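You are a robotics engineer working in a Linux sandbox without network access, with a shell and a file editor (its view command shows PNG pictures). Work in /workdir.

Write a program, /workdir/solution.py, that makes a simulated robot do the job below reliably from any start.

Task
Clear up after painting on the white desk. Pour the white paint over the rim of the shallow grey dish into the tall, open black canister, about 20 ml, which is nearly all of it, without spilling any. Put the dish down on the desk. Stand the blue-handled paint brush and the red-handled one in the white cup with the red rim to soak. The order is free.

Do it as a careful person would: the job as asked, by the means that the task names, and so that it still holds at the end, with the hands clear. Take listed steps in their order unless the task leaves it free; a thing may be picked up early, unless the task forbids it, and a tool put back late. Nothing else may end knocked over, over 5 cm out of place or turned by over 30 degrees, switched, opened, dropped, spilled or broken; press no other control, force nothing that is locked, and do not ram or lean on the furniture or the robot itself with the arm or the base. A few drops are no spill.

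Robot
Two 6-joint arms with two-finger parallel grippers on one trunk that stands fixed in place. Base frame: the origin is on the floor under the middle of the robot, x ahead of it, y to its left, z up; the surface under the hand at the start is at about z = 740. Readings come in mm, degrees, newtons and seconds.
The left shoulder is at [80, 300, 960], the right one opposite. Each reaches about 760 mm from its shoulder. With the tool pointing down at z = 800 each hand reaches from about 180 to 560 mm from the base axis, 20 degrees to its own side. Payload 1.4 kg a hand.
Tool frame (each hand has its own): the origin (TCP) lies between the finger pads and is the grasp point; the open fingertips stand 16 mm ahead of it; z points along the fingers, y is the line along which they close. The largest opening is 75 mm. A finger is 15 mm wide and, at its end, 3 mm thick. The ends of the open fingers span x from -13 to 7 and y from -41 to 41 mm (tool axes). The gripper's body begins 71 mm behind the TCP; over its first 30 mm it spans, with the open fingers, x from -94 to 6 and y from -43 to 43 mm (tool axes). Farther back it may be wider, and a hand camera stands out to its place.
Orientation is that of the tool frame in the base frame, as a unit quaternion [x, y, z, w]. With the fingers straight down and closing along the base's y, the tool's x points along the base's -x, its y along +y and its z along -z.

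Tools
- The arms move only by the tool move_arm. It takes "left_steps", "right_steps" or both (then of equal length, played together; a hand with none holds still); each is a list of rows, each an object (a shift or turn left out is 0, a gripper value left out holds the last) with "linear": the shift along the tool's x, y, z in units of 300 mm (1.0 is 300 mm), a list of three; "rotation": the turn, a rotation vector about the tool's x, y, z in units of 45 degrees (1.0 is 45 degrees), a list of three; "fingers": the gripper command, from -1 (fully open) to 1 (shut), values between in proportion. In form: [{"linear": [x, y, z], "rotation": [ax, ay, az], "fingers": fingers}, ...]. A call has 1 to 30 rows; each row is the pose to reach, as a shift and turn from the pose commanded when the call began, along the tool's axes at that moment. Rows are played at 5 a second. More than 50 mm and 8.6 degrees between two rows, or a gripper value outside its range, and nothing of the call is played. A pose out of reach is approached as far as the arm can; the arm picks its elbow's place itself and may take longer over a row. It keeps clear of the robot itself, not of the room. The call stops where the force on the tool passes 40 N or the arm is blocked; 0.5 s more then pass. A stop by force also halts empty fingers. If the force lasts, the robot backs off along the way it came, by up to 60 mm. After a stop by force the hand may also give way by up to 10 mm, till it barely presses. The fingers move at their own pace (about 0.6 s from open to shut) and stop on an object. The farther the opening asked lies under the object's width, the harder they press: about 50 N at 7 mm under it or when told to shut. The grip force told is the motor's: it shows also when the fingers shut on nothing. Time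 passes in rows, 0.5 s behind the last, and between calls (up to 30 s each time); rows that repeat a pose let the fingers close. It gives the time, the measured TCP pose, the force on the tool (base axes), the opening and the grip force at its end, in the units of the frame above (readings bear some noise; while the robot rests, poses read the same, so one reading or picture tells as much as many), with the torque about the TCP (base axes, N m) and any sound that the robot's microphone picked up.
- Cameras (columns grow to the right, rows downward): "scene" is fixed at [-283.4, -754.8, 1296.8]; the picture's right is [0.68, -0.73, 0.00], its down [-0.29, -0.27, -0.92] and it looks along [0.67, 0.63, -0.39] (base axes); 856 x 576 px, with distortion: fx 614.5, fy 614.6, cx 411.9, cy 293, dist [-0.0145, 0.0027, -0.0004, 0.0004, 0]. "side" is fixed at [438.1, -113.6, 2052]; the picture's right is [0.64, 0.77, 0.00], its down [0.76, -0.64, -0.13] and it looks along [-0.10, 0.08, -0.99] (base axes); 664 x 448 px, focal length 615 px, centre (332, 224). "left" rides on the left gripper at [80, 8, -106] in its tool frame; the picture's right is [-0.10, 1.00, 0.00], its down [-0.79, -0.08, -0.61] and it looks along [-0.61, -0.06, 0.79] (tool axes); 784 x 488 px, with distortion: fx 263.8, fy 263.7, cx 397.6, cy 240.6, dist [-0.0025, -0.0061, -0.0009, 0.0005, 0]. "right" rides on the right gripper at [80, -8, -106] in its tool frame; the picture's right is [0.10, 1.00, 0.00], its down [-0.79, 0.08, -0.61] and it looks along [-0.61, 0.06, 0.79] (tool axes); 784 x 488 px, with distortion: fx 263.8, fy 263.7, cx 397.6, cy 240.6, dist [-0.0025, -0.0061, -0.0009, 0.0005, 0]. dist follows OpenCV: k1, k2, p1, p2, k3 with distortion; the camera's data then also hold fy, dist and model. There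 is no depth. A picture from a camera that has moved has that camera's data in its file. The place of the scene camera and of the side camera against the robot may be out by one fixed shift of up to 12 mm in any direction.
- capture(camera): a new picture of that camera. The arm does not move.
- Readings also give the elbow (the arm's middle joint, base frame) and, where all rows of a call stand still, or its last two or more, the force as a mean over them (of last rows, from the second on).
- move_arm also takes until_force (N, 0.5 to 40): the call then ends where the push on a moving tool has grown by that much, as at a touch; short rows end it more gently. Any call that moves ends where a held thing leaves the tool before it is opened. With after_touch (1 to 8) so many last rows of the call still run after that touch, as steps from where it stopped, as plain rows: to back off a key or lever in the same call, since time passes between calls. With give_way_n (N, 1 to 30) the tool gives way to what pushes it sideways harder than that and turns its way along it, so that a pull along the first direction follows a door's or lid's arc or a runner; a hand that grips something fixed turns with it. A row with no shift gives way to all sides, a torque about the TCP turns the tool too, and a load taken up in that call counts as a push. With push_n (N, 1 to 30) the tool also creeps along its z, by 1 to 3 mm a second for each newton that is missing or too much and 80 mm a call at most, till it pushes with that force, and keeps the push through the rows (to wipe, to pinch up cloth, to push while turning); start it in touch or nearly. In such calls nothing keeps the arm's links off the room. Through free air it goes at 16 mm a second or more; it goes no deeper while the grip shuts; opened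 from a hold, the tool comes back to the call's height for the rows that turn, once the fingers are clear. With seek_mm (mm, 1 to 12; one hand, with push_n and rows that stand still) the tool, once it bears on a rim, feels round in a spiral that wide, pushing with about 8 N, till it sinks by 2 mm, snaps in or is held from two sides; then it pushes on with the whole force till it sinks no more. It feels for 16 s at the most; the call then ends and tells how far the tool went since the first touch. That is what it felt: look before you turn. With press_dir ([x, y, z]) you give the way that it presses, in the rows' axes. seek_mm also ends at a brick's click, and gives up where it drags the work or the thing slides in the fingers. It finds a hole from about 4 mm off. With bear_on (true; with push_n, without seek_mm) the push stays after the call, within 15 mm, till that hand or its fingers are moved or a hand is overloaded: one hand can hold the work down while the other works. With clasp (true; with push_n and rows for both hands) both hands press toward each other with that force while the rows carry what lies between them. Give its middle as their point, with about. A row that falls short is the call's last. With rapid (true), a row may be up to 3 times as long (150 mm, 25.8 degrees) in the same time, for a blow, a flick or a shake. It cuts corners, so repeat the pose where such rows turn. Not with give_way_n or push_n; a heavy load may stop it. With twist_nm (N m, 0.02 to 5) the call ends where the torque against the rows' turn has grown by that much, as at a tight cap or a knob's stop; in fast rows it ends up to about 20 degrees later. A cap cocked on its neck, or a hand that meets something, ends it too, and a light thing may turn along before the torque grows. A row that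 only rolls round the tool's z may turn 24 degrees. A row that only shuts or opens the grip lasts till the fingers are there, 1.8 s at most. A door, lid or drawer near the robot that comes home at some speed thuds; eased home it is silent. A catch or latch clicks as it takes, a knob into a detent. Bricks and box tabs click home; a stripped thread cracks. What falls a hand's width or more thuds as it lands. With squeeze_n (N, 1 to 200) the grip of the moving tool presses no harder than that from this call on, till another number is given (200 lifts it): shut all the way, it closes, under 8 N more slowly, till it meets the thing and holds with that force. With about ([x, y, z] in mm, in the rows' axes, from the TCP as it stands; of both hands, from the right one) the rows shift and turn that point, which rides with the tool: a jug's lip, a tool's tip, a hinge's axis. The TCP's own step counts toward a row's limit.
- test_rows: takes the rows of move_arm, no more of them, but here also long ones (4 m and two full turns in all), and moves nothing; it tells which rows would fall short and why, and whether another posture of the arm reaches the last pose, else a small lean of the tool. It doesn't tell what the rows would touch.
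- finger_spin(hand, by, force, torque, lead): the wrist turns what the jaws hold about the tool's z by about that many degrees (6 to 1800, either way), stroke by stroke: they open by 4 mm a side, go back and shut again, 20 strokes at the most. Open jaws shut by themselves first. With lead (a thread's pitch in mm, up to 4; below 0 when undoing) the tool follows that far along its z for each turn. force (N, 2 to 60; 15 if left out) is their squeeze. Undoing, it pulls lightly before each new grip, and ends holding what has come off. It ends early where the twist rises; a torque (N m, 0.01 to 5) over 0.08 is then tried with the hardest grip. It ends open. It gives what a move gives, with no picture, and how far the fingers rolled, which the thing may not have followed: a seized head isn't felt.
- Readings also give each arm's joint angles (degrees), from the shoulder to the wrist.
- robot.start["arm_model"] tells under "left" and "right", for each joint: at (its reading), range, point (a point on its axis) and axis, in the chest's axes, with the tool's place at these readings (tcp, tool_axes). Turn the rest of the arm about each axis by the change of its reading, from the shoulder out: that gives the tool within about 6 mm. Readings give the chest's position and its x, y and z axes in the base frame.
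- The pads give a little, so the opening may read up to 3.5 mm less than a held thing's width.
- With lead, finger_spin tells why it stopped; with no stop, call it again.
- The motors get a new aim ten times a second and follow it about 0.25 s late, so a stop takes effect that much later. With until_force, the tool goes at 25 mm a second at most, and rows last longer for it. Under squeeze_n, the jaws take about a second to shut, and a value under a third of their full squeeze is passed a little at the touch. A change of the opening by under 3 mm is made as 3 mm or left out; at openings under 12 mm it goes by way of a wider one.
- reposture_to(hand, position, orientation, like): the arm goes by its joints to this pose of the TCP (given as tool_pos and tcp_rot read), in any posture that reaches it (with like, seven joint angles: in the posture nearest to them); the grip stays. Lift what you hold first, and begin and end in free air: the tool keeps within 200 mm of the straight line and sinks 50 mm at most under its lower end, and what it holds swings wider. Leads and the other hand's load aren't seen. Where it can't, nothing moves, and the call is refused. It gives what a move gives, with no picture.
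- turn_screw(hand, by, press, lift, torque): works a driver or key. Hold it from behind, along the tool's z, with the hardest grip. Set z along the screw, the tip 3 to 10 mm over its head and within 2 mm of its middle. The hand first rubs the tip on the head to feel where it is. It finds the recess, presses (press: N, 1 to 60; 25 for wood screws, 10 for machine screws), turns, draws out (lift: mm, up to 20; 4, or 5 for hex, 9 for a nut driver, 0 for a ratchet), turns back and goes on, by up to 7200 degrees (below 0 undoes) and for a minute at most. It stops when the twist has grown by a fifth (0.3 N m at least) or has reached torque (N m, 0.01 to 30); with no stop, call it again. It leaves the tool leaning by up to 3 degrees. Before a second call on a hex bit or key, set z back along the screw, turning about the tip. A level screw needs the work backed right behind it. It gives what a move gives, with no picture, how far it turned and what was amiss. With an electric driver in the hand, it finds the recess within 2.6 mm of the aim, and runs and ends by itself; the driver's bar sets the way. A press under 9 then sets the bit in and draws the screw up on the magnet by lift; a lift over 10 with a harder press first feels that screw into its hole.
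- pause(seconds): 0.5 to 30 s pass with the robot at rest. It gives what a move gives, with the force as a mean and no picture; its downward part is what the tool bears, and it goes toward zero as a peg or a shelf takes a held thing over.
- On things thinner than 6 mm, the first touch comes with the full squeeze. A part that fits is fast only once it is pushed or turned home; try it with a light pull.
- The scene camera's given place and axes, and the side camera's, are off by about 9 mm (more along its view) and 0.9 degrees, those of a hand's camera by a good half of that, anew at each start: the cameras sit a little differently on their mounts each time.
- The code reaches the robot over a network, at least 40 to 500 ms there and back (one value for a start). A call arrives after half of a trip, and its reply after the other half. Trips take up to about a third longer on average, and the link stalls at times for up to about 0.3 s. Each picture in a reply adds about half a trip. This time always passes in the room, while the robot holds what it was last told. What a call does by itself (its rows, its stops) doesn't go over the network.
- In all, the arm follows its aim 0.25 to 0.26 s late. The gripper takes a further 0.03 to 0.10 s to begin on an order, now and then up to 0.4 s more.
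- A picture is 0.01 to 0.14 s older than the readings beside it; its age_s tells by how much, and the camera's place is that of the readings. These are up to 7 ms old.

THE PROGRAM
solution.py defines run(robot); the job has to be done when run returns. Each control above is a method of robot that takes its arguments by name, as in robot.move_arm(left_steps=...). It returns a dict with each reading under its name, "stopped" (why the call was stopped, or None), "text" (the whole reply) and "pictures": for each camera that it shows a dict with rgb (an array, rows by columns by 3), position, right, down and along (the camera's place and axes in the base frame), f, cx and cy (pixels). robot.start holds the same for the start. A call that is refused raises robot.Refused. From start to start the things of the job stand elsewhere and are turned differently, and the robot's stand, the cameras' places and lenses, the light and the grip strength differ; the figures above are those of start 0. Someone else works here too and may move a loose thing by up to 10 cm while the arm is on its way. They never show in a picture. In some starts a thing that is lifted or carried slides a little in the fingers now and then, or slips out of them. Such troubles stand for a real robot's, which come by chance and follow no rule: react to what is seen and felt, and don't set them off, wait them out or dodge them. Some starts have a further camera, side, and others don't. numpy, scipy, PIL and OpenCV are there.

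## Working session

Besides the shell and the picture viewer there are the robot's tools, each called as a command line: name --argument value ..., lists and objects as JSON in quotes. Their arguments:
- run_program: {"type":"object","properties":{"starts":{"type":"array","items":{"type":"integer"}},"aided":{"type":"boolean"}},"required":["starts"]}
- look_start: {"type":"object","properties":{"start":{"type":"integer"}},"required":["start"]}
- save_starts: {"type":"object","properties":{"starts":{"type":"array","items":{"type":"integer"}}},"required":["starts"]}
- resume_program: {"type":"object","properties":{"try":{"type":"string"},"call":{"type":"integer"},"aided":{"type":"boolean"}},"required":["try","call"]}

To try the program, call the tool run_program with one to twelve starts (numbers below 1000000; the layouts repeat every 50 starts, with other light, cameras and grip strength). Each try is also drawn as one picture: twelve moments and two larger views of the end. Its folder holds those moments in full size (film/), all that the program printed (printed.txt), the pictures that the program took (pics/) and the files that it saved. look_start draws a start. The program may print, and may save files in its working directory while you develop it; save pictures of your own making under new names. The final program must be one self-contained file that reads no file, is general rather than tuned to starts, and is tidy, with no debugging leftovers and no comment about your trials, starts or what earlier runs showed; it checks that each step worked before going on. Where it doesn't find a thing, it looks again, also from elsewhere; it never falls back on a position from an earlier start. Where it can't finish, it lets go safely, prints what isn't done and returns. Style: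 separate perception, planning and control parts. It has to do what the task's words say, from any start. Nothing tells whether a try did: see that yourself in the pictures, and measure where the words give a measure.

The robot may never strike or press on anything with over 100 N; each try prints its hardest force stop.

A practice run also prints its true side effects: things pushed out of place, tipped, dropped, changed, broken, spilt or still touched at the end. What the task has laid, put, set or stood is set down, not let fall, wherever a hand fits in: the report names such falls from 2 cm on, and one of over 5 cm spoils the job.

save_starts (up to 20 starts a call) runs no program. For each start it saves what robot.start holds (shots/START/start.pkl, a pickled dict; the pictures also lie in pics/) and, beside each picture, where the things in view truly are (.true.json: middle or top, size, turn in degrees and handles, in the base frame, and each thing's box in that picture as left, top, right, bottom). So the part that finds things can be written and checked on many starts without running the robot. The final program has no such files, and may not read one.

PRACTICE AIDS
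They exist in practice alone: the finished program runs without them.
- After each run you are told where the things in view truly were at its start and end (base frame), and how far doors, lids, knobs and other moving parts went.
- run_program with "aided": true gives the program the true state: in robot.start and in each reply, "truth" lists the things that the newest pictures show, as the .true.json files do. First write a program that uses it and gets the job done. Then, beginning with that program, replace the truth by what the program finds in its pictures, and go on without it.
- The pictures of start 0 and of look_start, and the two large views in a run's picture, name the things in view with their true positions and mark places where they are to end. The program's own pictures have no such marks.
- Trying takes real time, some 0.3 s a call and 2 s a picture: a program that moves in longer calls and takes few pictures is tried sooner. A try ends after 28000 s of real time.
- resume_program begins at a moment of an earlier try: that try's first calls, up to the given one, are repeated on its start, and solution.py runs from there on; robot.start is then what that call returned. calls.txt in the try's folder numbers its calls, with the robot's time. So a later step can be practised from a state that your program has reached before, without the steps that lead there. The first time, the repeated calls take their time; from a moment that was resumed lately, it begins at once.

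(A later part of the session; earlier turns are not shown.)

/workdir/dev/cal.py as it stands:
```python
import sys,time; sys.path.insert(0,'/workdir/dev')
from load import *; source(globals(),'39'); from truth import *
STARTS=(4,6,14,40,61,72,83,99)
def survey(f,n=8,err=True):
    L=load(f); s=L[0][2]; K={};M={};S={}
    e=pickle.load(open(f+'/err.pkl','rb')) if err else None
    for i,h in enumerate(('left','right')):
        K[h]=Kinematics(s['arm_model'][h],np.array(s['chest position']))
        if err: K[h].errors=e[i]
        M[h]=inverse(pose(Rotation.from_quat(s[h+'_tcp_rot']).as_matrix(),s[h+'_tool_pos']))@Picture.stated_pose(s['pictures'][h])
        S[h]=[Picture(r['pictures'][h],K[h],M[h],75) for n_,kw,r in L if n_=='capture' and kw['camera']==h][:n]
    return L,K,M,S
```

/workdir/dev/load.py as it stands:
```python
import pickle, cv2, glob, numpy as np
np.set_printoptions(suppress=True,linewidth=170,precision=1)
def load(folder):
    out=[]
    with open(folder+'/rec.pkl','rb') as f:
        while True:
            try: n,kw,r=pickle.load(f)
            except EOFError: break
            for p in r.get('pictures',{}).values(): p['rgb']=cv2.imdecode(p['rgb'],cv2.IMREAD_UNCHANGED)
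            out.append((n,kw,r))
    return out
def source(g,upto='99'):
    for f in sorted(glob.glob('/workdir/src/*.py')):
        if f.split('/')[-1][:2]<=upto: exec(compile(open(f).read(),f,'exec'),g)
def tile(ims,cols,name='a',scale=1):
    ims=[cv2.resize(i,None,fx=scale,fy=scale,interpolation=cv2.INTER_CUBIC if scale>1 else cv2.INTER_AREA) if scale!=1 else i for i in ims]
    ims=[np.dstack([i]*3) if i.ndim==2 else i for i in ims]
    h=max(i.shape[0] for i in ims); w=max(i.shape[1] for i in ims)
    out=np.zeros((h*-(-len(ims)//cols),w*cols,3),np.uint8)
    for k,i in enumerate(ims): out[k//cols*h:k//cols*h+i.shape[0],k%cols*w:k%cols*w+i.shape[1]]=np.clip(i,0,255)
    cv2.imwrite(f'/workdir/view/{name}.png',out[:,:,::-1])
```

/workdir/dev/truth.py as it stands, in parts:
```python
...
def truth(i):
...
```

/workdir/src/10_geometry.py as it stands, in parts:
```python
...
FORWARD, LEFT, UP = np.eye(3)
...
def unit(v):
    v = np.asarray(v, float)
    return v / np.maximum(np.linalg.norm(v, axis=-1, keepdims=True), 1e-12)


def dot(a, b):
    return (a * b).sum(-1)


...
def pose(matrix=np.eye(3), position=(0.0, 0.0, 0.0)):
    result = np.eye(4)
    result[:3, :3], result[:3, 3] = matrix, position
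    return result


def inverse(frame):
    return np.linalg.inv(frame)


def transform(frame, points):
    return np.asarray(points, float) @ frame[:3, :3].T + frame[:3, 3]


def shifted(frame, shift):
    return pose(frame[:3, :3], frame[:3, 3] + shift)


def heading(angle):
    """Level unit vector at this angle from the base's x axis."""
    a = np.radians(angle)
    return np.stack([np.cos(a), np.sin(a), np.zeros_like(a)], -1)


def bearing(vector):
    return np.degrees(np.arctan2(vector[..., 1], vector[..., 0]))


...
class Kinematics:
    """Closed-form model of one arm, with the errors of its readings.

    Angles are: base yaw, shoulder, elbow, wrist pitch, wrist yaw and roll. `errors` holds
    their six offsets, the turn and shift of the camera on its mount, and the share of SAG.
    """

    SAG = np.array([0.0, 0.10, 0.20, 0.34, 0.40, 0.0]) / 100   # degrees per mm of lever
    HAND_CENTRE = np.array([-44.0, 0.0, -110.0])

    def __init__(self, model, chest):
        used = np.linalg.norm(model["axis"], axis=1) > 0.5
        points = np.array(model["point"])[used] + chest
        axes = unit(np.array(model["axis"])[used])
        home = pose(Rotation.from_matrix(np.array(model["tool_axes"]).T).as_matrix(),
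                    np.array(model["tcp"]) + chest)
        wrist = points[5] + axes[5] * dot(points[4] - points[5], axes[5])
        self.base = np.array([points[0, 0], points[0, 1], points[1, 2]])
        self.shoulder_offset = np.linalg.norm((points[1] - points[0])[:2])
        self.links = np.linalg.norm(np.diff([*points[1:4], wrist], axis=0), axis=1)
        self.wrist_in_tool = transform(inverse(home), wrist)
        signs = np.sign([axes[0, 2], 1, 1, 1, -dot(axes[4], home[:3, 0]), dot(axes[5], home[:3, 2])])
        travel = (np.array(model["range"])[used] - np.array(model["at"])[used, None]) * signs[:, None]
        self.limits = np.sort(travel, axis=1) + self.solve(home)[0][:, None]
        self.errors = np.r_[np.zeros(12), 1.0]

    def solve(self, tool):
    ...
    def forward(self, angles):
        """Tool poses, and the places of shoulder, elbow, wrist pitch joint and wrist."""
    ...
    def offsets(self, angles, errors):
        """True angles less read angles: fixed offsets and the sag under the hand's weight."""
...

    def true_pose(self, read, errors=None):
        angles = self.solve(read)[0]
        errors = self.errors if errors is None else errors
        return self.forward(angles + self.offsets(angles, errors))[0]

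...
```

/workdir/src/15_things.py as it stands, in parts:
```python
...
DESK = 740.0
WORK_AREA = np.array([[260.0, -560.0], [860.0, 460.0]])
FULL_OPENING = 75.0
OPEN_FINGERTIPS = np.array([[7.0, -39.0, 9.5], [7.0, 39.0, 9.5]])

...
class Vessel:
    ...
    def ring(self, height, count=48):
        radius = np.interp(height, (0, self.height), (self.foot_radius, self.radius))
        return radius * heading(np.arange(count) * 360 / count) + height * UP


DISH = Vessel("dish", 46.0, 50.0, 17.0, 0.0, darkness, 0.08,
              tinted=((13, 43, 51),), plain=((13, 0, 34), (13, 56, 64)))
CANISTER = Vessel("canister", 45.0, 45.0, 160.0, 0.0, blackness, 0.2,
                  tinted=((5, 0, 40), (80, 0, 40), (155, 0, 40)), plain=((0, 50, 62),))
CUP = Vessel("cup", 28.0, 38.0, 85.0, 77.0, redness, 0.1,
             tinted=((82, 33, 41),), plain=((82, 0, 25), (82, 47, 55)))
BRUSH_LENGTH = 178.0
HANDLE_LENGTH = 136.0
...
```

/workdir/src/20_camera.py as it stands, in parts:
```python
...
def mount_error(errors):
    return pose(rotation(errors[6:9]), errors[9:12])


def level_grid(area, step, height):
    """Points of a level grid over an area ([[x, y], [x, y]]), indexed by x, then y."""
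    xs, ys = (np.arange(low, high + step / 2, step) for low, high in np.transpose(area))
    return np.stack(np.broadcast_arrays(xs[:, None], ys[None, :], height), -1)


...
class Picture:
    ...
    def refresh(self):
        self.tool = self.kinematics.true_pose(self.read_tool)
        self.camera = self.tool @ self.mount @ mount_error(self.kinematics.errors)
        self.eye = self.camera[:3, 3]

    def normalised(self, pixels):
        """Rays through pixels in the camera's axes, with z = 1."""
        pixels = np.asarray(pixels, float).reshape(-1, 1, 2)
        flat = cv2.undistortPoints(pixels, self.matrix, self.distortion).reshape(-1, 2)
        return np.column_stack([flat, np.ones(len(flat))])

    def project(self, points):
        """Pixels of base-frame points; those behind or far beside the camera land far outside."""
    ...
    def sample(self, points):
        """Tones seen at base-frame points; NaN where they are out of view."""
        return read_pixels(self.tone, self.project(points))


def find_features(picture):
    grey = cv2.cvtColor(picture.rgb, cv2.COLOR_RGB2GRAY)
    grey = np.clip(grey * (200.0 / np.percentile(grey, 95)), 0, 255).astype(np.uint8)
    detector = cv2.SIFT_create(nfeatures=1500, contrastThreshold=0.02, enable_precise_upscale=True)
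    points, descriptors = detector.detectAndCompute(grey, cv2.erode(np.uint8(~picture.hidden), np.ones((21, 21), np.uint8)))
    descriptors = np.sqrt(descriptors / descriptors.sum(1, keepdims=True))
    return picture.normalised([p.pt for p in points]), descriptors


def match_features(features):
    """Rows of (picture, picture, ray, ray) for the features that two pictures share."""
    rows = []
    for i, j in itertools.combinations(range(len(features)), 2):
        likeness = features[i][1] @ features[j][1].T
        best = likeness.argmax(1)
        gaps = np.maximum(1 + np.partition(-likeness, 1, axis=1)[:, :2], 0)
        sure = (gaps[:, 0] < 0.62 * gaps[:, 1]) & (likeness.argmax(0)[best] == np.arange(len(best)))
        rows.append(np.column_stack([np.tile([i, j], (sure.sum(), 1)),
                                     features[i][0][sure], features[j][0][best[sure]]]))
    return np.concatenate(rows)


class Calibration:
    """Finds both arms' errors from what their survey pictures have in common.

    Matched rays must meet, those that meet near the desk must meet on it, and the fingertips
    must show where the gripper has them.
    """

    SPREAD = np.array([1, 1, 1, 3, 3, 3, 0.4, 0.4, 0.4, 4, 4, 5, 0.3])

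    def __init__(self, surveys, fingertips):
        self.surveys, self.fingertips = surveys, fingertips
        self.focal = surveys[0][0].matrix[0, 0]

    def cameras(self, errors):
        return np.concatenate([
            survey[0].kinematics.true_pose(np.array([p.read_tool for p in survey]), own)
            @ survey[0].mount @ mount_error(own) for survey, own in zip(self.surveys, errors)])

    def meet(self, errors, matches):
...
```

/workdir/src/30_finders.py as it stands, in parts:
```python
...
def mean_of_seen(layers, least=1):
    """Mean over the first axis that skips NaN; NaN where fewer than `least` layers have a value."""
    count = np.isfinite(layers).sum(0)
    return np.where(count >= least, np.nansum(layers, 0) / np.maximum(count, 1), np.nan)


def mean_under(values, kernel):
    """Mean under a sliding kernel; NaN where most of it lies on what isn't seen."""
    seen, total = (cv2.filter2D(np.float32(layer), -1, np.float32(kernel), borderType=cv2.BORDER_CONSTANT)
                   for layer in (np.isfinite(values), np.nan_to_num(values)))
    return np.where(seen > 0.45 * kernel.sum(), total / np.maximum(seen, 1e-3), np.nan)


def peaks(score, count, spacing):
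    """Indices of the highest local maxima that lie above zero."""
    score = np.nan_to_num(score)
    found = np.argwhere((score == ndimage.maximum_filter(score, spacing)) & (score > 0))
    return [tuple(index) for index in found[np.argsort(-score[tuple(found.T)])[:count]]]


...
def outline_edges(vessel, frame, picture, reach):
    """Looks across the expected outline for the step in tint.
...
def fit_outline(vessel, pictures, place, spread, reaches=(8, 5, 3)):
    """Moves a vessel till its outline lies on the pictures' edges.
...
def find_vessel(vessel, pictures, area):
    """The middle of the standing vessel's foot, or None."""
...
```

```bash
cd /workdir && python3 - <<'E'
s=open('src/10_geometry.py').read()
s=s.replace('''    Angles are: base yaw, shoulder, elbow, wrist pitch, wrist yaw and roll. `errors` holds
    their six offsets, the turn and shift of the camera on its mount, and the share of SAG.
    """

    SAG = np.array([0.0, 0.10, 0.20, 0.34, 0.40, 0.0]) / 100   # degrees per mm of lever
''','''    Angles are: base yaw, shoulder, elbow, wrist pitch, wrist yaw and roll. `errors` holds
    their six offsets, the turn and shift of the camera on its mount, the share of SAG, and
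    the error of the TCP's place in the arm's home posture.
    """

    USUAL_ERRORS = np.array([0, 0.3, -2.3, 2.5, 0, 0, 0, 0, 0, 0, 0, 0, 0.8, 7.5, 0, -1])
    ERROR_SPREAD = np.array([0.6, 0.4, 0.7, 3, 1.5, 3, 0.3, 0.3, 0.3, 4, 4, 6, 0.2, 2, 2, 2])
    SAG = np.array([0.0, 0.10, 0.20, 0.34, 0.40, 0.0]) / 100   # degrees per mm of lever
''')
s=s.replace('''        self.limits = np.sort(travel, axis=1) + self.solve(home)[0][:, None]
        self.errors = np.r_[np.zeros(12), 1.0]
''','''        self.home_angles, self.home_position = self.solve(home)[0], home[:3, 3]
        self.limits = np.sort(travel, axis=1) + self.home_angles[:, None]
        self.errors = self.USUAL_ERRORS.copy()
''')
a=s.index('    def true_pose')
s=s[:a]+'''    def base_shift(self, errors):
        at_home = self.forward(self.home_angles + self.offsets(self.home_angles, errors))[0]
        return self.home_position + errors[13:16] - at_home[:3, 3]

    def true_pose(self, read, errors=None):
        errors = self.errors if errors is None else errors
        angles = self.solve(read)[0]
        return shifted(self.forward(angles + self.offsets(angles, errors))[0], self.base_shift(errors))

    def read_angles(self, true):
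        """The angles to be read at true tool poses, and the arm's spare stretch."""
        angles, stretch = self.solve(shifted(true, -self.base_shift(self.errors)))
        return angles - self.offsets(angles, self.errors), stretch

    def read_pose(self, true):
        return self.forward(self.read_angles(true)[0])[0]

    def margin(self, true):
        """Room left at true tool poses: the least of joint travel (degrees) and stretch (mm)."""
        angles, stretch = self.read_angles(true)
        travel = np.minimum(angles - self.limits[:, 0], self.limits[:, 1] - angles)
        return np.minimum(travel.min(-1), stretch)


'''
s=s.replace('''    return pose(frame[:3, :3], frame[:3, 3] + shift)
''','''    result = np.array(frame, float)
    result[..., :3, 3] += shift
    return result
''')
open('src/10_geometry.py','w').write(s)

s=open('src/20_camera.py').read()
a=s.index('def find_features')
s=s[:a]+'''def find_features(picture):
    """Rays and descriptors of a picture's keypoints, apart from those near the gripper."""
    grey = cv2.cvtColor(picture.rgb, cv2.COLOR_RGB2GRAY)
    grey = np.clip(grey * (200.0 / np.percentile(grey, 95)), 0, 255).astype(np.uint8)
    detector = cv2.SIFT_create(nfeatures=1500, contrastThreshold=0.02, enable_precise_upscale=True)
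    points, descriptors = detector.detectAndCompute(
        grey, cv2.erode(np.uint8(~picture.hidden), np.ones((15, 15), np.uint8)))
    if len(points) < 2:
        return np.zeros((2, 3)), np.zeros((2, 128), np.float32)
    return picture.normalised([p.pt for p in points]), np.sqrt(descriptors / descriptors.sum(1, keepdims=True))


def match_features(first, second, most=70):
    """Pairs of rays to the keypoints that two pictures share."""
    likeness = first[1] @ second[1].T
    best = likeness.argmax(1)
    gaps = np.maximum(1 + np.partition(-likeness, 1, axis=1)[:, :2], 0)
    sure = np.flatnonzero((gaps[:, 0] < 0.62 * gaps[:, 1]) & (likeness.argmax(0)[best] == np.arange(len(best))))
    if len(sure) > most:
        sure = sure[np.linspace(0, len(sure) - 1, most).astype(int)]
    return np.column_stack([first[0][sure], second[0][best[sure]]])


def find_fingertips(pictures):
    """Rays to the two open fingertips: the ends of what is dark in all of one hand's pictures."""
    lightest = np.max([cv2.GaussianBlur(p.rgb.mean(2), (0, 0), 0.6) for p in pictures], 0)
    tips = []
    for column, row in pictures[0].project(transform(pictures[0].tool, OPEN_FINGERTIPS)).astype(int):
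        window = cv2.resize(lightest[row - 35:row + 35, column - 35:column + 35], None, fx=4, fy=4)
        labels = ndimage.label(window < np.percentile(window, (3, 60)).mean())[0]
        if not labels[-1].any():
            return None
        rows, columns = np.nonzero(labels == np.bincount(labels[-1][labels[-1] > 0]).argmax())
        tips.append([(columns[rows < rows.min() + 8].mean() + 0.5) / 4 + column - 35.5, rows.min() / 4 + row - 35.5])
    return pictures[0].normalised(tips)


def soften(values, scale):
    """Residuals whose squares grow only slowly beyond `scale`."""
    return np.sign(values) * np.sqrt(np.log1p((values / scale) ** 2))


class Calibration:
    """Finds the errors of both arms from what their pictures have in common.

    Matched rays must meet, those that meet near the desk must meet on it, and the fingertips
    must show where the gripper has them.
    """

    def __init__(self, models, mounts):
        self.models, self.mounts = models, mounts
        self.pictures, self.features, self.fingertips = [], [], {}
        self.matches = np.zeros((0, 8))

    def add(self, picture):
        features = find_features(picture)
        for index, earlier in enumerate(self.features):
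            rays = match_features(earlier, features)
            pair = np.tile([index, len(self.pictures)], (len(rays), 1))
            self.matches = np.vstack([self.matches, np.column_stack([pair, rays])])
        self.pictures.append(picture)
        self.features.append(features)

    def cameras(self, errors):
        cameras = np.zeros((len(self.pictures), 4, 4))
        read = np.array([picture.read_tool for picture in self.pictures])
        for model, mount, own in zip(self.models, self.mounts, errors):
            mine = np.array([picture.kinematics is model for picture in self.pictures])
            cameras[mine] = model.true_pose(read[mine], own) @ mount @ mount_error(own)
        return cameras

    def meet(self, errors, matches):
        """For each match: the rays' miss (px), where they meet and that height's mm per px."""
        cameras, focal = self.cameras(errors), self.pictures[0].matrix[0, 0]
        a, b = cameras[matches[:, 0].astype(int)], cameras[matches[:, 1].astype(int)]
        u = unit(np.einsum("nij,nj->ni", a[:, :3, :3], matches[:, 2:5]))
        v = unit(np.einsum("nij,nj->ni", b[:, :3, :3], matches[:, 5:8]))
        baseline = b[:, :3, 3] - a[:, :3, 3]
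        along, normal = unit(baseline), np.cross(u, v)
        spread = np.sqrt(np.maximum(2 - dot(along, u) ** 2 - dot(along, v) ** 2, 1e-6))
        sine2 = np.maximum(dot(normal, normal), 1e-9)
        depth = dot(np.cross(baseline, v), normal) / sine2
        return (focal * dot(along, normal) / spread, a[:, :3, 3] + depth[:, None] * u,
                0.3 + 1.4 * np.abs(depth * u[:, 2]) / (focal * np.sqrt(sine2)))

    def priors(self, errors):
        parts = [((errors - Kinematics.USUAL_ERRORS) / Kinematics.ERROR_SPREAD).ravel()]
        for model, mount, own in zip(self.models, self.mounts, errors):
            if self.fingertips.get(model) is not None:
                tips = transform(inverse(mount @ mount_error(own)), OPEN_FINGERTIPS)
                miss = (tips[:, :2] / tips[:, 2:] - self.fingertips[model][:, :2]).ravel()
                parts.append(4 * soften(miss, 0.012))
        return np.concatenate(parts)

    def fit(self, errors, tolerance, desk_band=0.0):
        miss, points, slack = self.meet(errors, self.matches)
        near = np.abs(miss) < 5 * tolerance
        on_desk = ((np.abs(points[:, 2] - DESK) < desk_band) & (slack < 5))[near]

        def residuals(flat):
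            trial = flat.reshape(errors.shape)
            miss, points, slack = self.meet(trial, self.matches[near])
            heights = (points[on_desk, 2] - DESK) / slack[on_desk]
            return np.r_[0.5 * soften(miss, tolerance), 0.5 * soften(heights, tolerance), self.priors(trial)]

        return least_squares(residuals, errors.ravel(), x_scale=np.tile(Kinematics.ERROR_SPREAD, len(errors)),
                             max_nfev=10, ftol=1e-4).x.reshape(errors.shape)

    def solve(self, stages):
        """Fits in stages of (tolerance, desk band), sets the errors; tells how many matches agree."""
        errors = np.array([model.errors for model in self.models])
        for tolerance, desk_band in stages:
            errors = self.fit(errors, tolerance, desk_band)
        for model, own in zip(self.models, errors):
            model.errors = own
        for picture in self.pictures:
            picture.refresh()
        return int((np.abs(self.meet(errors, self.matches)[0]) < 1).sum())

    def solve_afresh(self):
        for model in self.models:
            self.fingertips[model] = find_fingertips(
                [p for p in self.pictures if p.kinematics is model and p.opening > FULL_OPENING - 2])
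        return self.solve([(12.0, 0.0), (4.0, 0.0), (1.5, 0.0), (1.0, 12.0), (0.5, 4.0)])

    def refine(self, picture):
        self.add(picture)
        return self.solve([(1.5, 5.0), (0.5, 4.0)])


'''
s=s.replace('''        self.eye = self.camera[:3, 3]
''','''        self.eye = self.camera[:3, 3]
        for name in ("hidden", "tone"):
            self.__dict__.pop(name, None)
''')
open('src/20_camera.py','w').write(s)
s=open('src/15_things.py').read()
s=s.replace("[[7.0, -39.0, 9.5], [7.0, 39.0, 9.5]]","[[5.8, -39.1, 9.5], [5.8, 39.1, 9.5]]")
open('src/15_things.py','w').write(s)
E
cd dev; cat > t1.py <<'E'
from cal import *
for st in STARTS:
    f=f'/workdir/runs/006_start{st}'
    L,K,M,S=survey(f,err=False); T=truth(st%50); P=S['left']+S['right']; t=time.time()
    C=Calibration(list(K.values()),list(M.values()))
    for p in P: C.add(p)
    t1=time.time(); n=C.solve_afresh(); e=np.array([K[h].errors for h in K]); pickle.dump(e,open(f+'/err.pkl','wb'))
    print(st,len(C.matches),n,round(t1-t,1),round(time.time()-t1,1),end=' ')
    for v,n in((DISH,'mixing dish'),(CUP,'rinsing cup'),(CANISTER,'canister')):
        c=find_vessel(v,P,WORK_AREA)
        if c is None: print(st,n,None); continue
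        ch,a,n_=fit_outline(v,P,lambda s,_:pose(position=c+s),np.array([20.,20,20]))
        print(v.name,(c-T[n][0]['centre'])[:2],'dz',round(ch[2],1),round(a.sum()/n_.sum(),2),end=' ')
    print()
E
python3 t1.py
```

```text
4 4585 1994 1.9 2.6 dish [0.8 0.3] dz -0.0 0.53 cup [ 3.4 -0.2] dz 1.5 0.69 canister [3.  1.5] dz -0.9 0.64 
6 6098 3072 1.9 2.5 dish [-2.1  0. ] dz -3.9 0.63 cup [-0.7  0.9] dz -2.2 0.62 canister [-0.1  2.3] dz -4.8 0.72 
14 5893 2909 1.6 2.2 dish [-1.6  0.2] dz -4.1 0.58 cup [1.3 0.5] dz -2.0 0.68 canister [2.3 3.1] dz -5.1 0.77 
40 6418 3356 2.0 3.0 dish [-1.3 -0.6] dz -0.6 0.74 cup [-1.5 -1. ] dz 0.2 0.61 canister [1.8 1.6] dz 1.0 0.62 
61 6201 3001 1.9 2.8 dish [ 0.  -0.8] dz -2.1 0.68 cup [2.5 0.2] dz 0.2 0.74 canister [1.4 2.7] dz -3.2 0.7 
72 5998 2868 2.0 3.4 dish [ 1.5 -1.5] dz -0.1 0.52 cup [ 2.6 -1.6] dz 0.7 0.72 canister [ 2.6 -0.1] dz -2.5 0.67 
83 6338 2902 2.0 3.4 dish [0.1 0.7] dz -2.3 0.68 cup [1.1 1.8] dz -0.5 0.69 canister [0.9 3.3] dz -1.2 0.69 
99 6068 2975 2.3 3.4 dish [1.1 0.7] dz -2.5 0.74 cup [2.5 0.5] dz -1.0 0.6 canister [3.6 2. ] dz -2.8 0.75 
```

```bash
cd /workdir/dev
cat > t1.py <<'E'
from cal import *
ims=[]
for st in (14,61):
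    L,K,M,S=survey(f'/workdir/runs/006_start{st}'); P=S['left']+S['right']
    for v in (DISH,CUP):
        c=find_vessel(v,P,WORK_AREA)
        for p in (S['left'][2],S['right'][2],S['right'][5],S['left'][7]):
            u=p.project(c+[0,0,v.height*.6]).astype(int); k=3.5; R=55
            A=np.array([[k,0,-k*(u[0]-R)],[0,k,-k*(u[1]-R)]]); im=cv2.warpAffine(p.rgb,A,(385,385),flags=cv2.INTER_CUBIC); im=(im*(235/np.percentile(im,99))).clip(0,255).astype(np.uint8)
            for h in (0,v.band,v.height):
                for q in p.project(c+v.ring(h,24))@A[:,:2].T+A[:,2]: cv2.circle(im,tuple(q.round().astype(int).tolist()),1,(0,255,0),-1)
            ims.append(im[::-1,::-1])
tile(ims,4)
E
python3 t1.py
```

```text
(no output)
```

View /workdir/view/a.png

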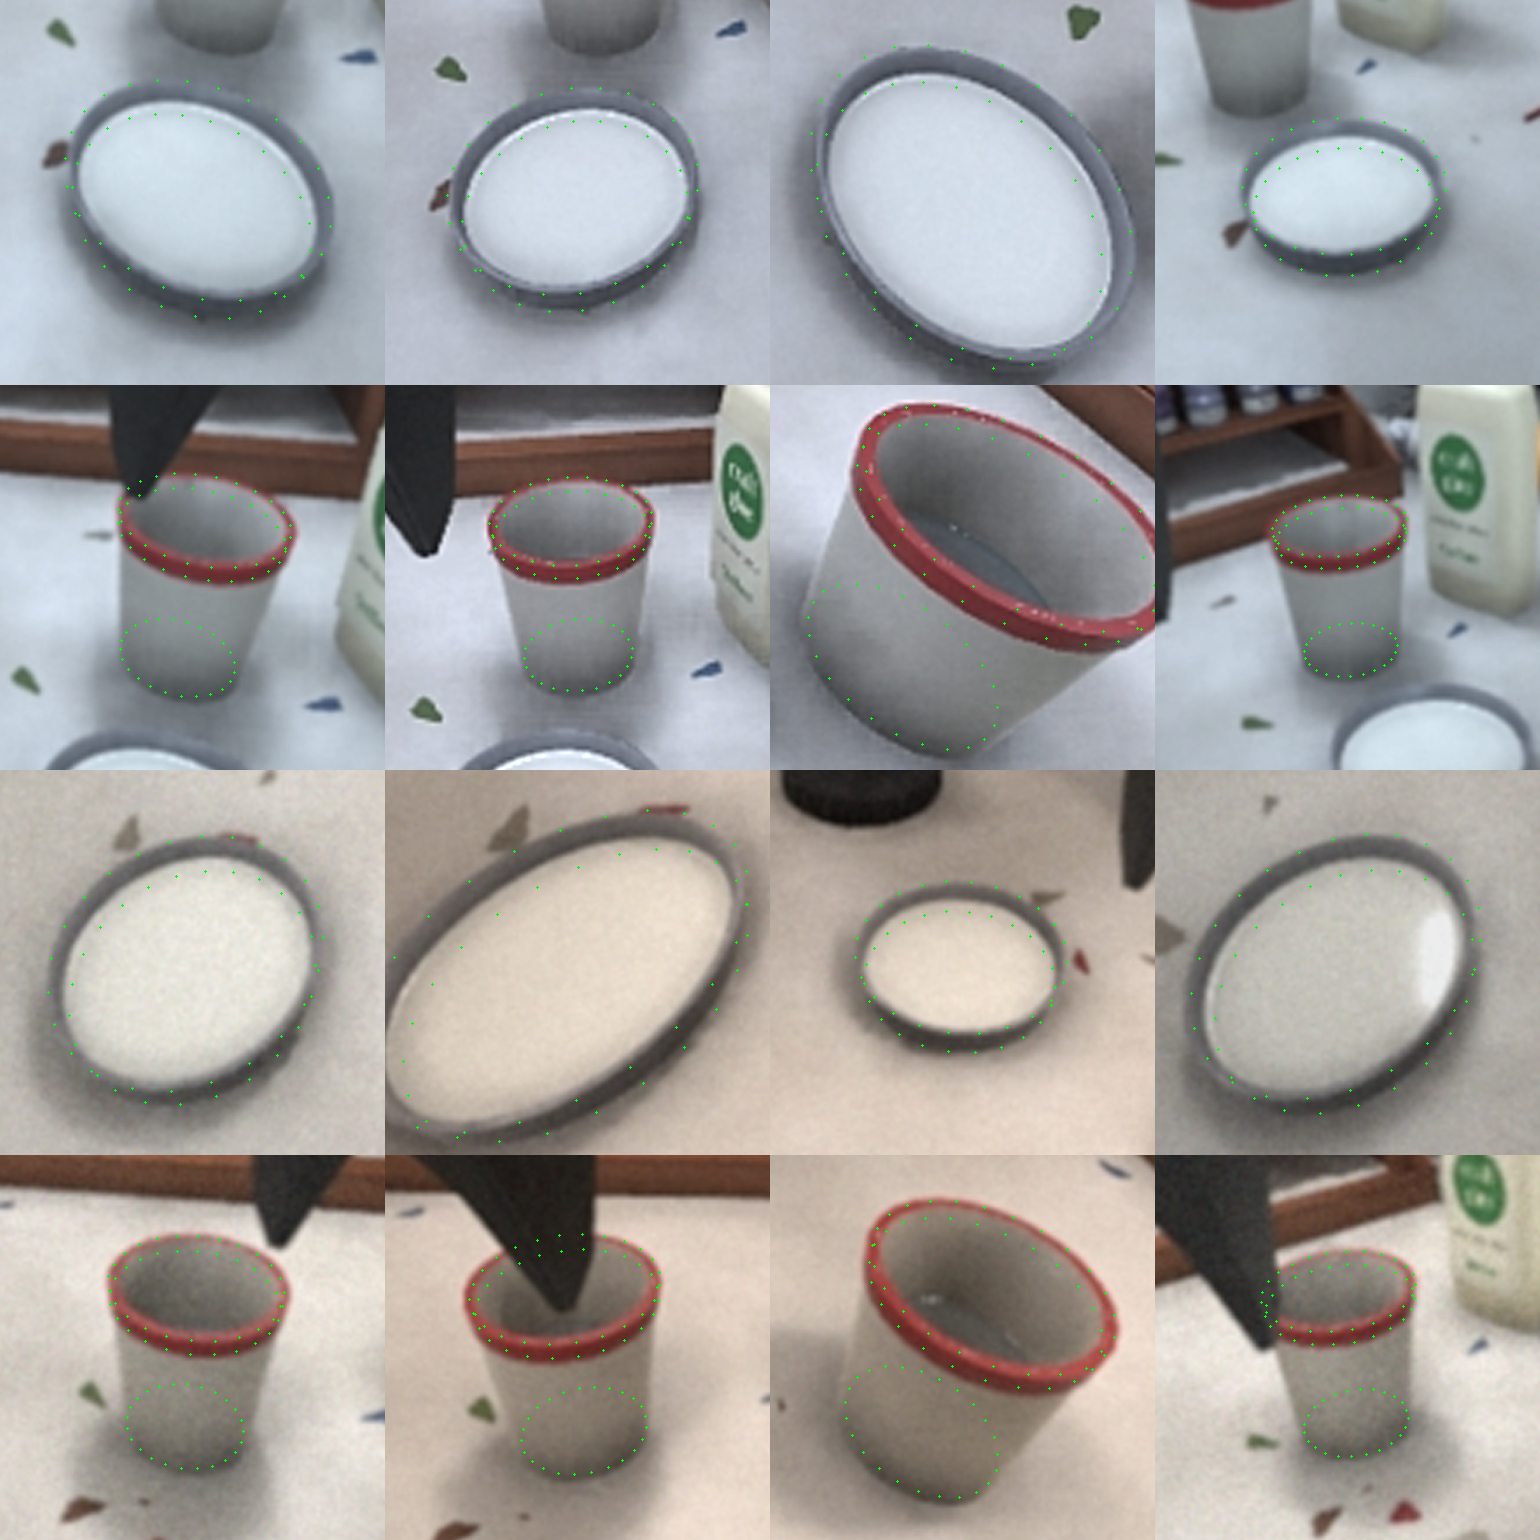

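```bash
cd /workdir/dev; cat > t1.py <<'E'
from cal import *
import dataclasses
for v in (DISH,CUP,CANISTER):
  out=[]
  for st in STARTS:
    L,K,M,S=survey(f'/workdir/runs/006_start{st}'); P=S['left']+S['right']
    c=find_vessel(v,P,WORK_AREA); F=[outline_edges(v,pose(position=c),p,4) for p in P]
    def res(x):
        o=[]
        for p,(a,b,n,_) in zip(P,F):
            if not len(a): continue
            s=((a[:,2]-v.band)/(v.height-v.band))[:,None]
            q=a+unit(a*[1,1,0])*(x[2]*(1-s)+x[3]*s)+UP*(x[4]*(1-s)+x[5]*s)+np.r_[x[:2],0]+c
            o.append(dot(p.project(q)-b,n))
        return np.concatenate(o)
    r=least_squares(res,np.zeros(6),loss='cauchy',f_scale=.7); out.append(np.r_[r.x,(abs(r.fun)<1.6).mean()*100])
  print(v.name,'dx dy r0 r1 z0 z1',np.mean(out,0),np.std(out,0))
E
python3 t1.py
cat >> ../src/30_finders.py <<'E'
@dataclass
class Brush:
    """A brush as a line: the tip of its bristles and the direction that they point in."""

    tip: np.ndarray
    direction: np.ndarray

    def at(self, distance):
        """Points at these distances from the tip."""
        return self.tip - np.multiply.outer(distance, self.direction)

    def seen_from(self, frame):
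        return Brush(transform(inverse(frame), self.tip), self.direction @ frame[:3, :3])


def thin_marks(tint, pictures, points, width):
    """How far the tint stands out at points of a grid, in streaks no wider than `width` cells."""
    layers = np.array([tint(picture.sample(points)) for picture in pictures], np.float32)
    for layer in layers:
        layer -= cv2.morphologyEx(np.nan_to_num(layer), cv2.MORPH_OPEN, np.ones(width, np.uint8))
    return mean_of_seen(np.minimum(layers, 0.45), least=len(pictures) / 6)


def trace_handle(tint, pictures, plane, middle, direction):
    """Follows a handle that lies near this line of a plane; gives the brush and the share seen."""
    along, aside = np.arange(-130.0, 131.0), np.arange(-10.0, 10.1, 0.5)
    for _ in range(3):
        across = np.cross(plane[:3, 2], direction)
        strip = middle + along[:, None, None] * direction + aside[:, None] * across
        marks = thin_marks(tint, pictures, strip, (1, 33))
        mass = np.maximum(marks - 0.06, 0).sum(1)
        tinted = np.nan_to_num(np.clip(mass / 0.5, 0, 2) - 1)
        centre = along[np.argmax(np.convolve(tinted, np.ones(int(HANDLE_LENGTH) + 1), "same"))]
        used = (np.abs(along - centre) < HANDLE_LENGTH / 2) & (tinted > 0)
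        if used.sum() < 40:
            return None, 0.0
        offsets = np.maximum(marks[used] - 0.06, 0) @ aside / mass[used]
        slope, offset = np.polyfit(along[used] - centre, offsets, 1)
        middle, direction = middle + centre * direction + offset * across, unit(direction + slope * across)
    along = along - centre
    head = np.nan_to_num(thin_marks(darkness, pictures, strip, (1, 33))[:, np.abs(aside) < 3]).mean(1)
    beyond = (np.abs(along) > HANDLE_LENGTH / 2 + 4) & (np.abs(along) < BRUSH_LENGTH - HANDLE_LENGTH / 2 - 4)
    taper = np.polyfit(along[used], np.log(mass[used]), 1)[0] * HANDLE_LENGTH
    direction = direction * np.sign(taper + 10 * np.mean(head[beyond] * np.sign(along[beyond])))
    DEBUG.append((round(taper,2), round(10 * np.mean(head[beyond] * np.sign(along[beyond])),2)))
    return Brush(middle + (BRUSH_LENGTH - HANDLE_LENGTH / 2) * direction, direction), used.sum() / HANDLE_LENGTH


def find_brush(tint, pictures, plane, area):
    """The brush with a handle of this tint that lies in a plane, within an area of it; or None."""
    step = 2.0
    grid = transform(plane, level_grid(area, step, 0.0))
    marks = thin_marks(tint, pictures, grid, (9, 9))
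    cells = step * np.stack(np.mgrid[-35:36, -35:36], -1)
    lines = heading(np.arange(0, 180, 3.0))
    scores = np.nan_to_num([mean_under(marks, (np.abs(cells @ line[:2]) < HANDLE_LENGTH / 2)
                                       & (np.abs(cells @ np.cross(UP, line)[:2]) < 2.5)) for line in lines])
    for index in peaks(scores.max(0) - 0.07, 3, 25):
        direction = plane[:3, :3] @ lines[scores[(slice(None), *index)].argmax()]
        brush, share = trace_handle(tint, pictures, plane, grid[index], direction)
        if share > 0.6:
            return brush
    return None

DEBUG=[]
E
cat > t2.py <<'E'
from cal import *
for st in STARTS:
    L,K,M,S=survey(f'/workdir/runs/006_start{st}'); T=truth(st%50); P=S['left']+S['right']
    for n,tint in BRUSH_TINTS.items():
      for name,Q in (('all',P),('one',[S['right'][0]]),('two',[S['right'][1]])):
        t=time.time(); b=find_brush(tint,Q,pose(position=[0,0,743.7]),WORK_AREA)
        if b is None: print(st,n,name,None); continue
        c=b.at(89); d=min([c-q['centre'] for q in T['paint brush']],key=np.linalg.norm)
        print(st,n,name,d,bearing(b.direction).round(1),DEBUG[-1],round(time.time()-t,1))
E
python3 t2.py | sed 's/np.float[0-9]*//g'
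```

```text
dish dx dy r0 r1 z0 z1 [ 1.4 -0.1  3.3  0.3  3.2 -2.2 88.8] [1.2 0.6 1.2 0.4 1.7 1.9 3.8]
cup dx dy r0 r1 z0 z1 [ 1.5 -0.1  0.4  1.4 -2.2  0.2 94.1] [1.2 0.3 0.3 0.5 1.  1.  2.2]
canister dx dy r0 r1 z0 z1 [ 0.6 -0.  -1.3 -1.4 -3.1 -0.9 83.9] [1.2 0.9 0.5 0.4 2.7 2.  1.8]
4 blue brush all [ 2.  -4.   0.7] -89.1 ((-0.5), (-1.14)) 1.3
4 blue brush one [3.5 0.  0.7] -88.9 ((-0.98), (-1.6)) 0.8
4 blue brush two [ 2.4 -3.   0.7] -88.9 ((-1.16), (-0.38)) 0.8
4 red brush all [ 2.3 -4.   0.7] -88.8 ((-0.75), (-1.34)) 1.0
4 red brush one [ 3.1 -1.   0.7] -88.2 ((-2.54), (-1.64)) 0.8
4 red brush two [ 2.7 -5.   0.7] -88.7 ((-1.56), (-1.46)) 0.7
6 blue brush all [ 0.6 -3.   0.7] -88.7 ((-1.01), (-1.41)) 1.0
6 blue brush one [-123.7 -165.     0.7] -88.0 ((-0.89), (-0.36)) 0.7
6 blue brush two [ 0.6 -1.   0.7] -88.4 ((-1.47), (-1.28)) 0.7
6 red brush all [-0.1 -2.   0.7] -88.5 ((-0.84), (-1.32)) 0.9
6 red brush one [0.4 1.1 0.7] -88.6 ((-1.4), (-1.36)) 0.7
6 red brush two [ 0.1 -1.   0.7] -88.5 ((-1.22), (-1.1)) 0.7
14 blue brush all [ 1.6 -3.   0.7] -88.7 ((-0.63), (-1.4)) 1.0
14 blue brush one [ 2.  -1.   0.7] -89.4 ((0.18), (-1.54)) 0.8
14 blue brush two [ 1.9 -1.   0.7] -88.3 ((-1.18), (-1.49)) 0.7
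14 red brush all [ 1.8 -3.   0.7] -88.3 ((-0.76), (-1.39)) 0.9
14 red brush one [ 2.5 -1.9  0.7] -88.6 ((-0.95), (-1.59)) 0.7
14 red brush two [ 2.  -1.   0.7] -88.0 ((-1.97), (-1.31)) 0.7
40 blue brush all [-0.6 -2.   0.7] -88.9 ((-1.39), (-1.34)) 1.0
40 blue brush one [ 0.  -1.   0.7] -88.8 ((-1.54), (-1.3)) 0.8
40 blue brush two [-0.7 -3.   0.7] -88.5 ((-1.25), (-1.12)) 0.8
40 red brush all [-1.8 -1.   0.7] -88.5 ((-0.89), (-1.18)) 0.9
40 red brush one [-0.9  3.   0.7] -88.5 ((-0.1), (-1.14)) 0.7
40 red brush two [-1.8 -1.   0.7] -88.8 ((-1.43), (-1.49)) 0.8
61 blue brush all [ 1.6 -3.   0.7] -88.9 ((-0.69), (-1.35)) 1.0
61 blue brush one [ 2.  -2.   0.7] -89.1 ((0.22), (-1.18)) 0.7
61 blue brush two [ 1.2 -1.   0.7] -88.8 ((-0.8), (-1.56)) 0.7
61 red brush all [ 1.7 -3.   0.7] -88.7 ((-1.04), (-1.42)) 0.9
61 red brush one [ 2.  -1.   0.7] -88.7 ((-0.41), (-1.41)) 0.7
61 red brush two None
72 blue brush all [ 1.9 -6.   0.7] -88.9 ((-0.69), (-1.27)) 1.0
72 blue brush one [ 2.5 -1.   0.7] -89.0 ((-1.1), (-1.61)) 0.7
72 blue brush two [ 2.1 -3.   0.7] -88.7 ((-1.63), (-0.45)) 0.8
72 red brush all [ 2.2 -5.   0.7] -88.5 ((-0.72), (-1.35)) 1.0
72 red brush one [ 2.9 -2.   0.7] -88.6 ((-1.54), (-1.75)) 0.7
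72 red brush two [ 2.3 -3.   0.7] -88.4 ((-1.41), (-1.21)) 0.8
83 blue brush all [ 1.6 -4.   0.7] -89.0 ((-0.5), (-1.14)) 1.1
83 blue brush one [2.2 0.  0.7] -89.0 ((-0.83), (-1.54)) 0.8
83 blue brush two None
83 red brush all [ 2.1 -3.   0.7] -88.6 ((-0.66), (-1.21)) 1.0
83 red brush one [ 2.5 -0.9  0.7] -88.6 ((-2.1), (-1.6)) 0.7
83 red brush two [ 2.1 -2.   0.7] -88.3 ((-1.55), (-1.31)) 0.7
99 blue brush all [ 2.4 -2.   0.7] -88.7 ((-0.92), (-1.29)) 1.1
99 blue brush one [ 3.  -1.   0.7] -88.6 ((-1.64), (-1.64)) 0.8
99 blue brush two [ 2.6 -2.   0.7] -88.4 ((-1.52), (-1.33)) 0.8
99 red brush all [ 2.6 -1.9  0.7] -88.4 ((-0.8), (-1.3)) 1.0
99 red brush one [ 3.5 -1.   0.7] -88.6 ((-1.07), (-1.74)) 0.8
99 red brush two [ 2.8 -1.   0.7] -88.5 ((-0.98), (-1.32)) 0.8
```

```bash
cd /workdir; python3 - <<'E'
s=open('src/30_finders.py').read()
s=s.replace("""    DEBUG.append((round(taper,2), round(10 * np.mean(head[beyond] * np.sign(along[beyond])),2)))
""","").replace("\nDEBUG=[]\n","\n")
s=s.replace("np.sign(taper + 10 * np.mean(","np.sign(taper + 20 * np.mean(")
s=s.replace("""    return Brush(middle + (BRUSH_LENGTH - HANDLE_LENGTH / 2) * direction, direction), used.sum() / HANDLE_LENGTH
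""","""    brush = Brush(middle + (BRUSH_LENGTH - HANDLE_LENGTH / 2) * direction, direction)
    return brush, (marks[used].max(1) > 0.2).sum() / HANDLE_LENGTH
""")
s+='''
def survey_heights(pictures, step):
    """Heights over WORK_AREA of all that stands on the desk and doesn't look like the desk.

    A point is taken as solid where nearly all pictures show something other than bare desk.
    """
    def solid_share(height):
        tones = np.array([picture.sample(level_grid(WORK_AREA, step, height)) for picture in pictures])
        light = tones.mean(-1)
        unlike = (light < 0.45) | (np.ptp(tones, axis=-1) > 0.13 * light)
        return np.nan_to_num(mean_of_seen(np.where(np.isnan(light), np.nan, unlike), least=3), nan=-1.0)

    ground = solid_share(DESK)
    patches = ndimage.label((ground >= 0) & (ground < 0.3))[0]
    bare = np.argwhere(patches == 1 + np.bincount(patches.ravel())[1:].argmax())
    on_desk = cv2.fillConvexPoly(np.zeros(ground.shape, np.uint8), cv2.convexHull(np.int32(bare[:, ::-1])), 1) > 0
    on_desk = np.maximum.accumulate(on_desk, axis=0)
    on_desk = np.maximum.accumulate(on_desk, axis=1) | np.maximum.accumulate(on_desk[:, ::-1], axis=1)[:, ::-1] & on_desk.any(0) if 0 else on_desk
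    heights, standing = np.full(ground.shape, DESK), on_desk
    for height in np.arange(DESK + step, DESK + 250, step):
        solid = solid_share(height) > 0.72
        standing = solid & ndimage.binary_dilation(standing)
        heights[standing] = height + step / 2
    return heights


'''
open('src/30_finders.py','w').write(s)
s=open('src/15_things.py').read()
s=s.replace('"dish", 46.0, 50.0','"dish", 46.5, 49.3').replace('"cup", 28.0, 38.0, 85.0, 77.0','"cup", 29.0, 39.0, 85.0, 76.0').replace('"canister", 45.0, 45.0','"canister", 44.5, 44.5')
open('src/15_things.py','w').write(s)
E
cd dev; cat > t2.py <<'E'
from cal import *
ims=[]
for st in STARTS:
    L,K,M,S=survey(f'/workdir/runs/006_start{st}'); T=truth(st%50); P=S['left']+S['right']; t=time.time()
    H=survey_heights(P,8.0); print(time.time()-t)
    im=cv2.applyColorMap(np.uint8(H-740),cv2.COLORMAP_TURBO)[:,:,::-1]; im=cv2.resize(im,None,fx=5,fy=5,interpolation=cv2.INTER_NEAREST)
    for n in ('canister','canister lid','glue bottle','soda bottle','rinsing cup','mixing dish'):
        for q in T.get(n,[]):
            c=(np.array(q['centre'][:2])-WORK_AREA[0])/8*5+2; cv2.circle(im,(int(c[1]),int(c[0])),int(q['size'][0]/2/8*5),(255,255,255),1)
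    ims.append(im[::-1,::-1])
tile(ims,2)
E
python3 t2.py
```

```text
1.3722996711730957
1.2959458827972412
1.2146666049957275
1.2170424461364746
1.243553638458252
1.2281372547149658
1.2296621799468994
1.2040281295776367
```

View /workdir/view/a.png

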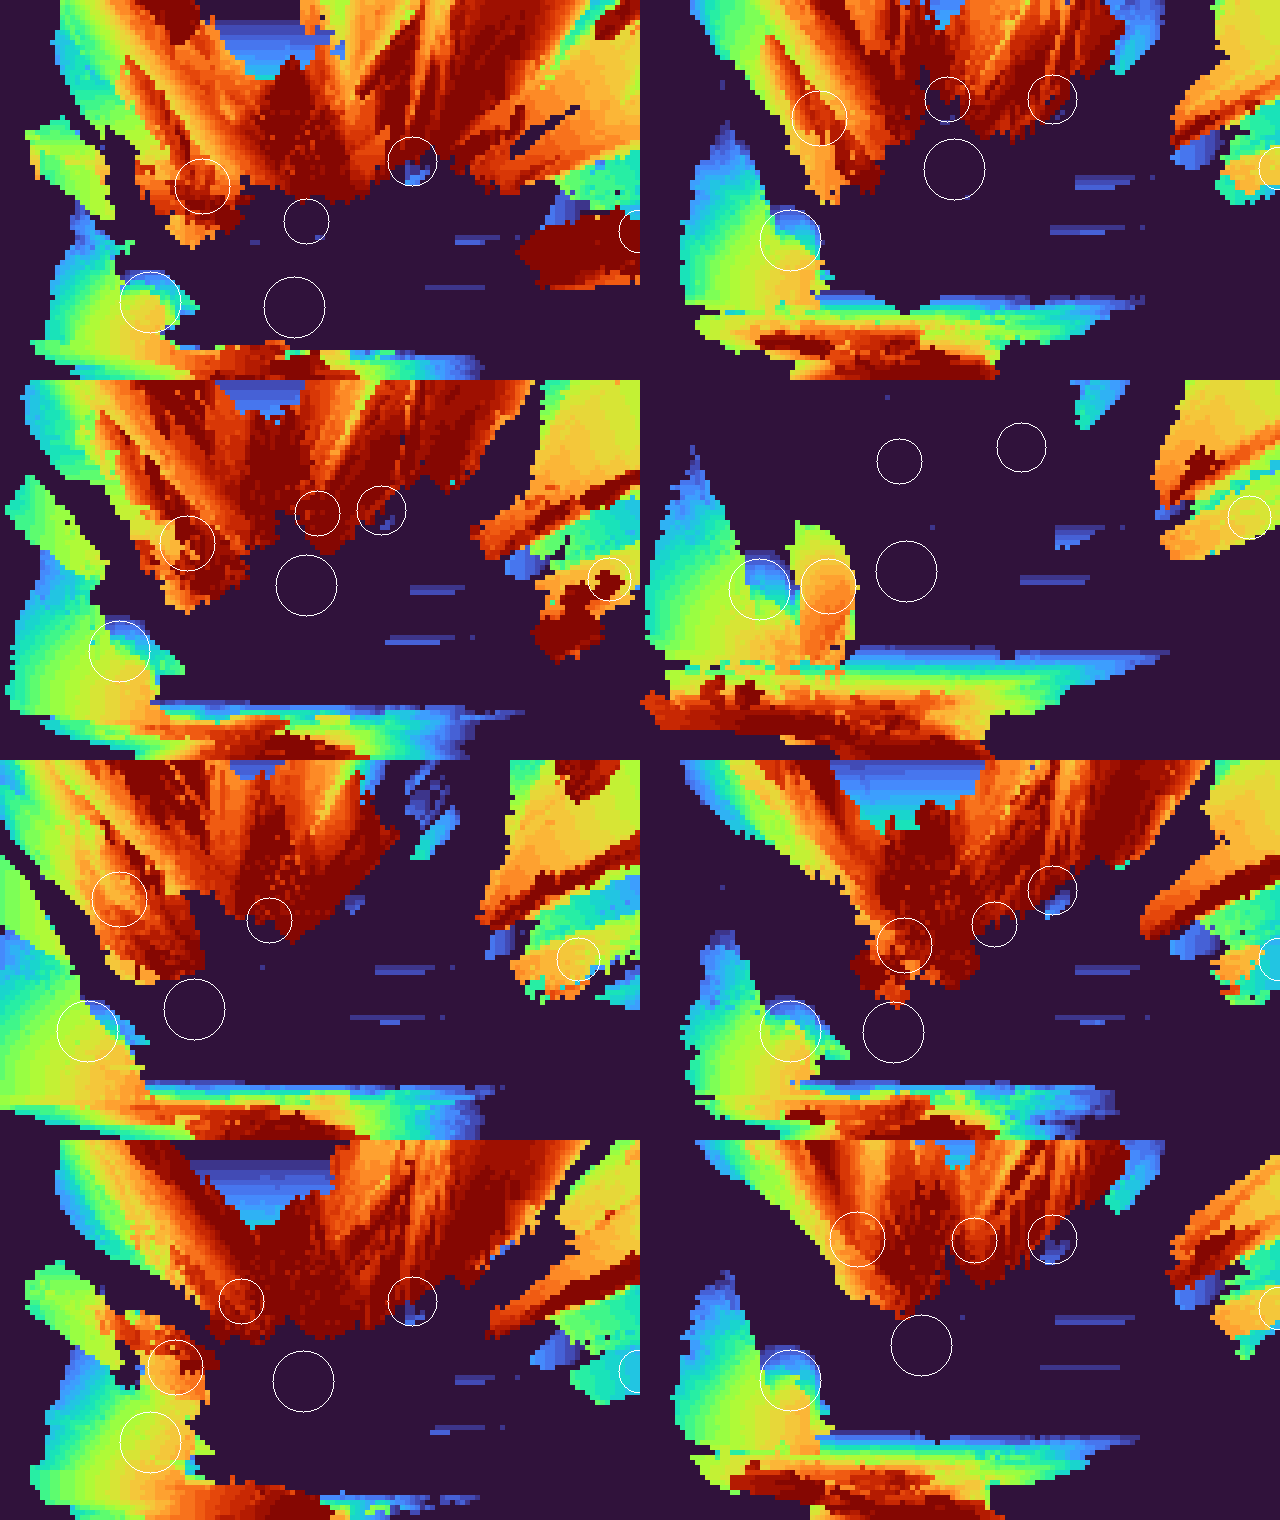

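```bash
cd /workdir; python3 - <<'E'
s=open('src/30_finders.py').read()
s=s[:s.index('def survey_heights')]
open('src/30_finders.py','w').write(s)
E
cd dev; cat > t2.py <<'E'
from cal import *
from scipy.spatial import cKDTree
ims=[]
for st in STARTS:
    L,K,M,S=survey(f'/workdir/runs/006_start{st}'); T=truth(st%50); P=S['left']+S['right']; t=time.time()
    C=Calibration(list(K.values()),list(M.values())); match_features.__defaults__=(10000,)
    for p in P: C.add(p)
    miss,pts,sl=C.meet(np.array([K[h].errors for h in K]),C.matches)
    ok=(abs(miss)<1.2)&(sl<9); pts=pts[ok]; n=cKDTree(pts).query_ball_point(pts,8,return_length=True); pts=pts[(n>=3)&(pts[:,2]>752)]
    im=np.zeros((380,640,3),np.uint8); pts=pts[np.argsort(pts[:,2])]
    for q in pts:
        c=(q[:2]-WORK_AREA[0])/8*5+2; col=cv2.applyColorMap(np.uint8([[min(q[2]-740,255)]]),cv2.COLORMAP_TURBO)[0,0,::-1]; cv2.circle(im,(int(c[1]),int(c[0])),3,col.tolist(),-1)
    for n in ('canister','canister lid','glue bottle','soda bottle','rinsing cup','mixing dish'):
        for q in T.get(n,[]):
            c=(np.array(q['centre'][:2])-WORK_AREA[0])/8*5+2; cv2.circle(im,(int(c[1]),int(c[0])),int(q['size'][0]/2/8*5),(255,255,255),1)
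    g=T['glue bottle'][0]; d=pts-g['centre']; d=pts[np.hypot(*d[:,:2].T)<60]; print(st,len(d),d[:,2].max() if len(d) else 0,g['yaw'])
    ims.append(im[::-1,::-1])
tile(ims,2)
E
python3 t2.py
```

```text
4 52 913.0121105389401 -162.0
6 64 912.6446536255107 -162.0
14 63 916.2227840220654 -162.0
40 36 910.8892310994851 -162.0Traceback (most recent call last):
  File "/workdir/dev/t2.py", line 16, in <module>
    g=T['glue bottle'][0]; d=pts-g['centre']; d=pts[np.hypot(*d[:,:2].T)<60]; print(st,len(d),d[:,2].max() if len(d) else 0,g['yaw'])
      ~^^^^^^^^^^^^^^^
KeyError: 'glue bottle'
```

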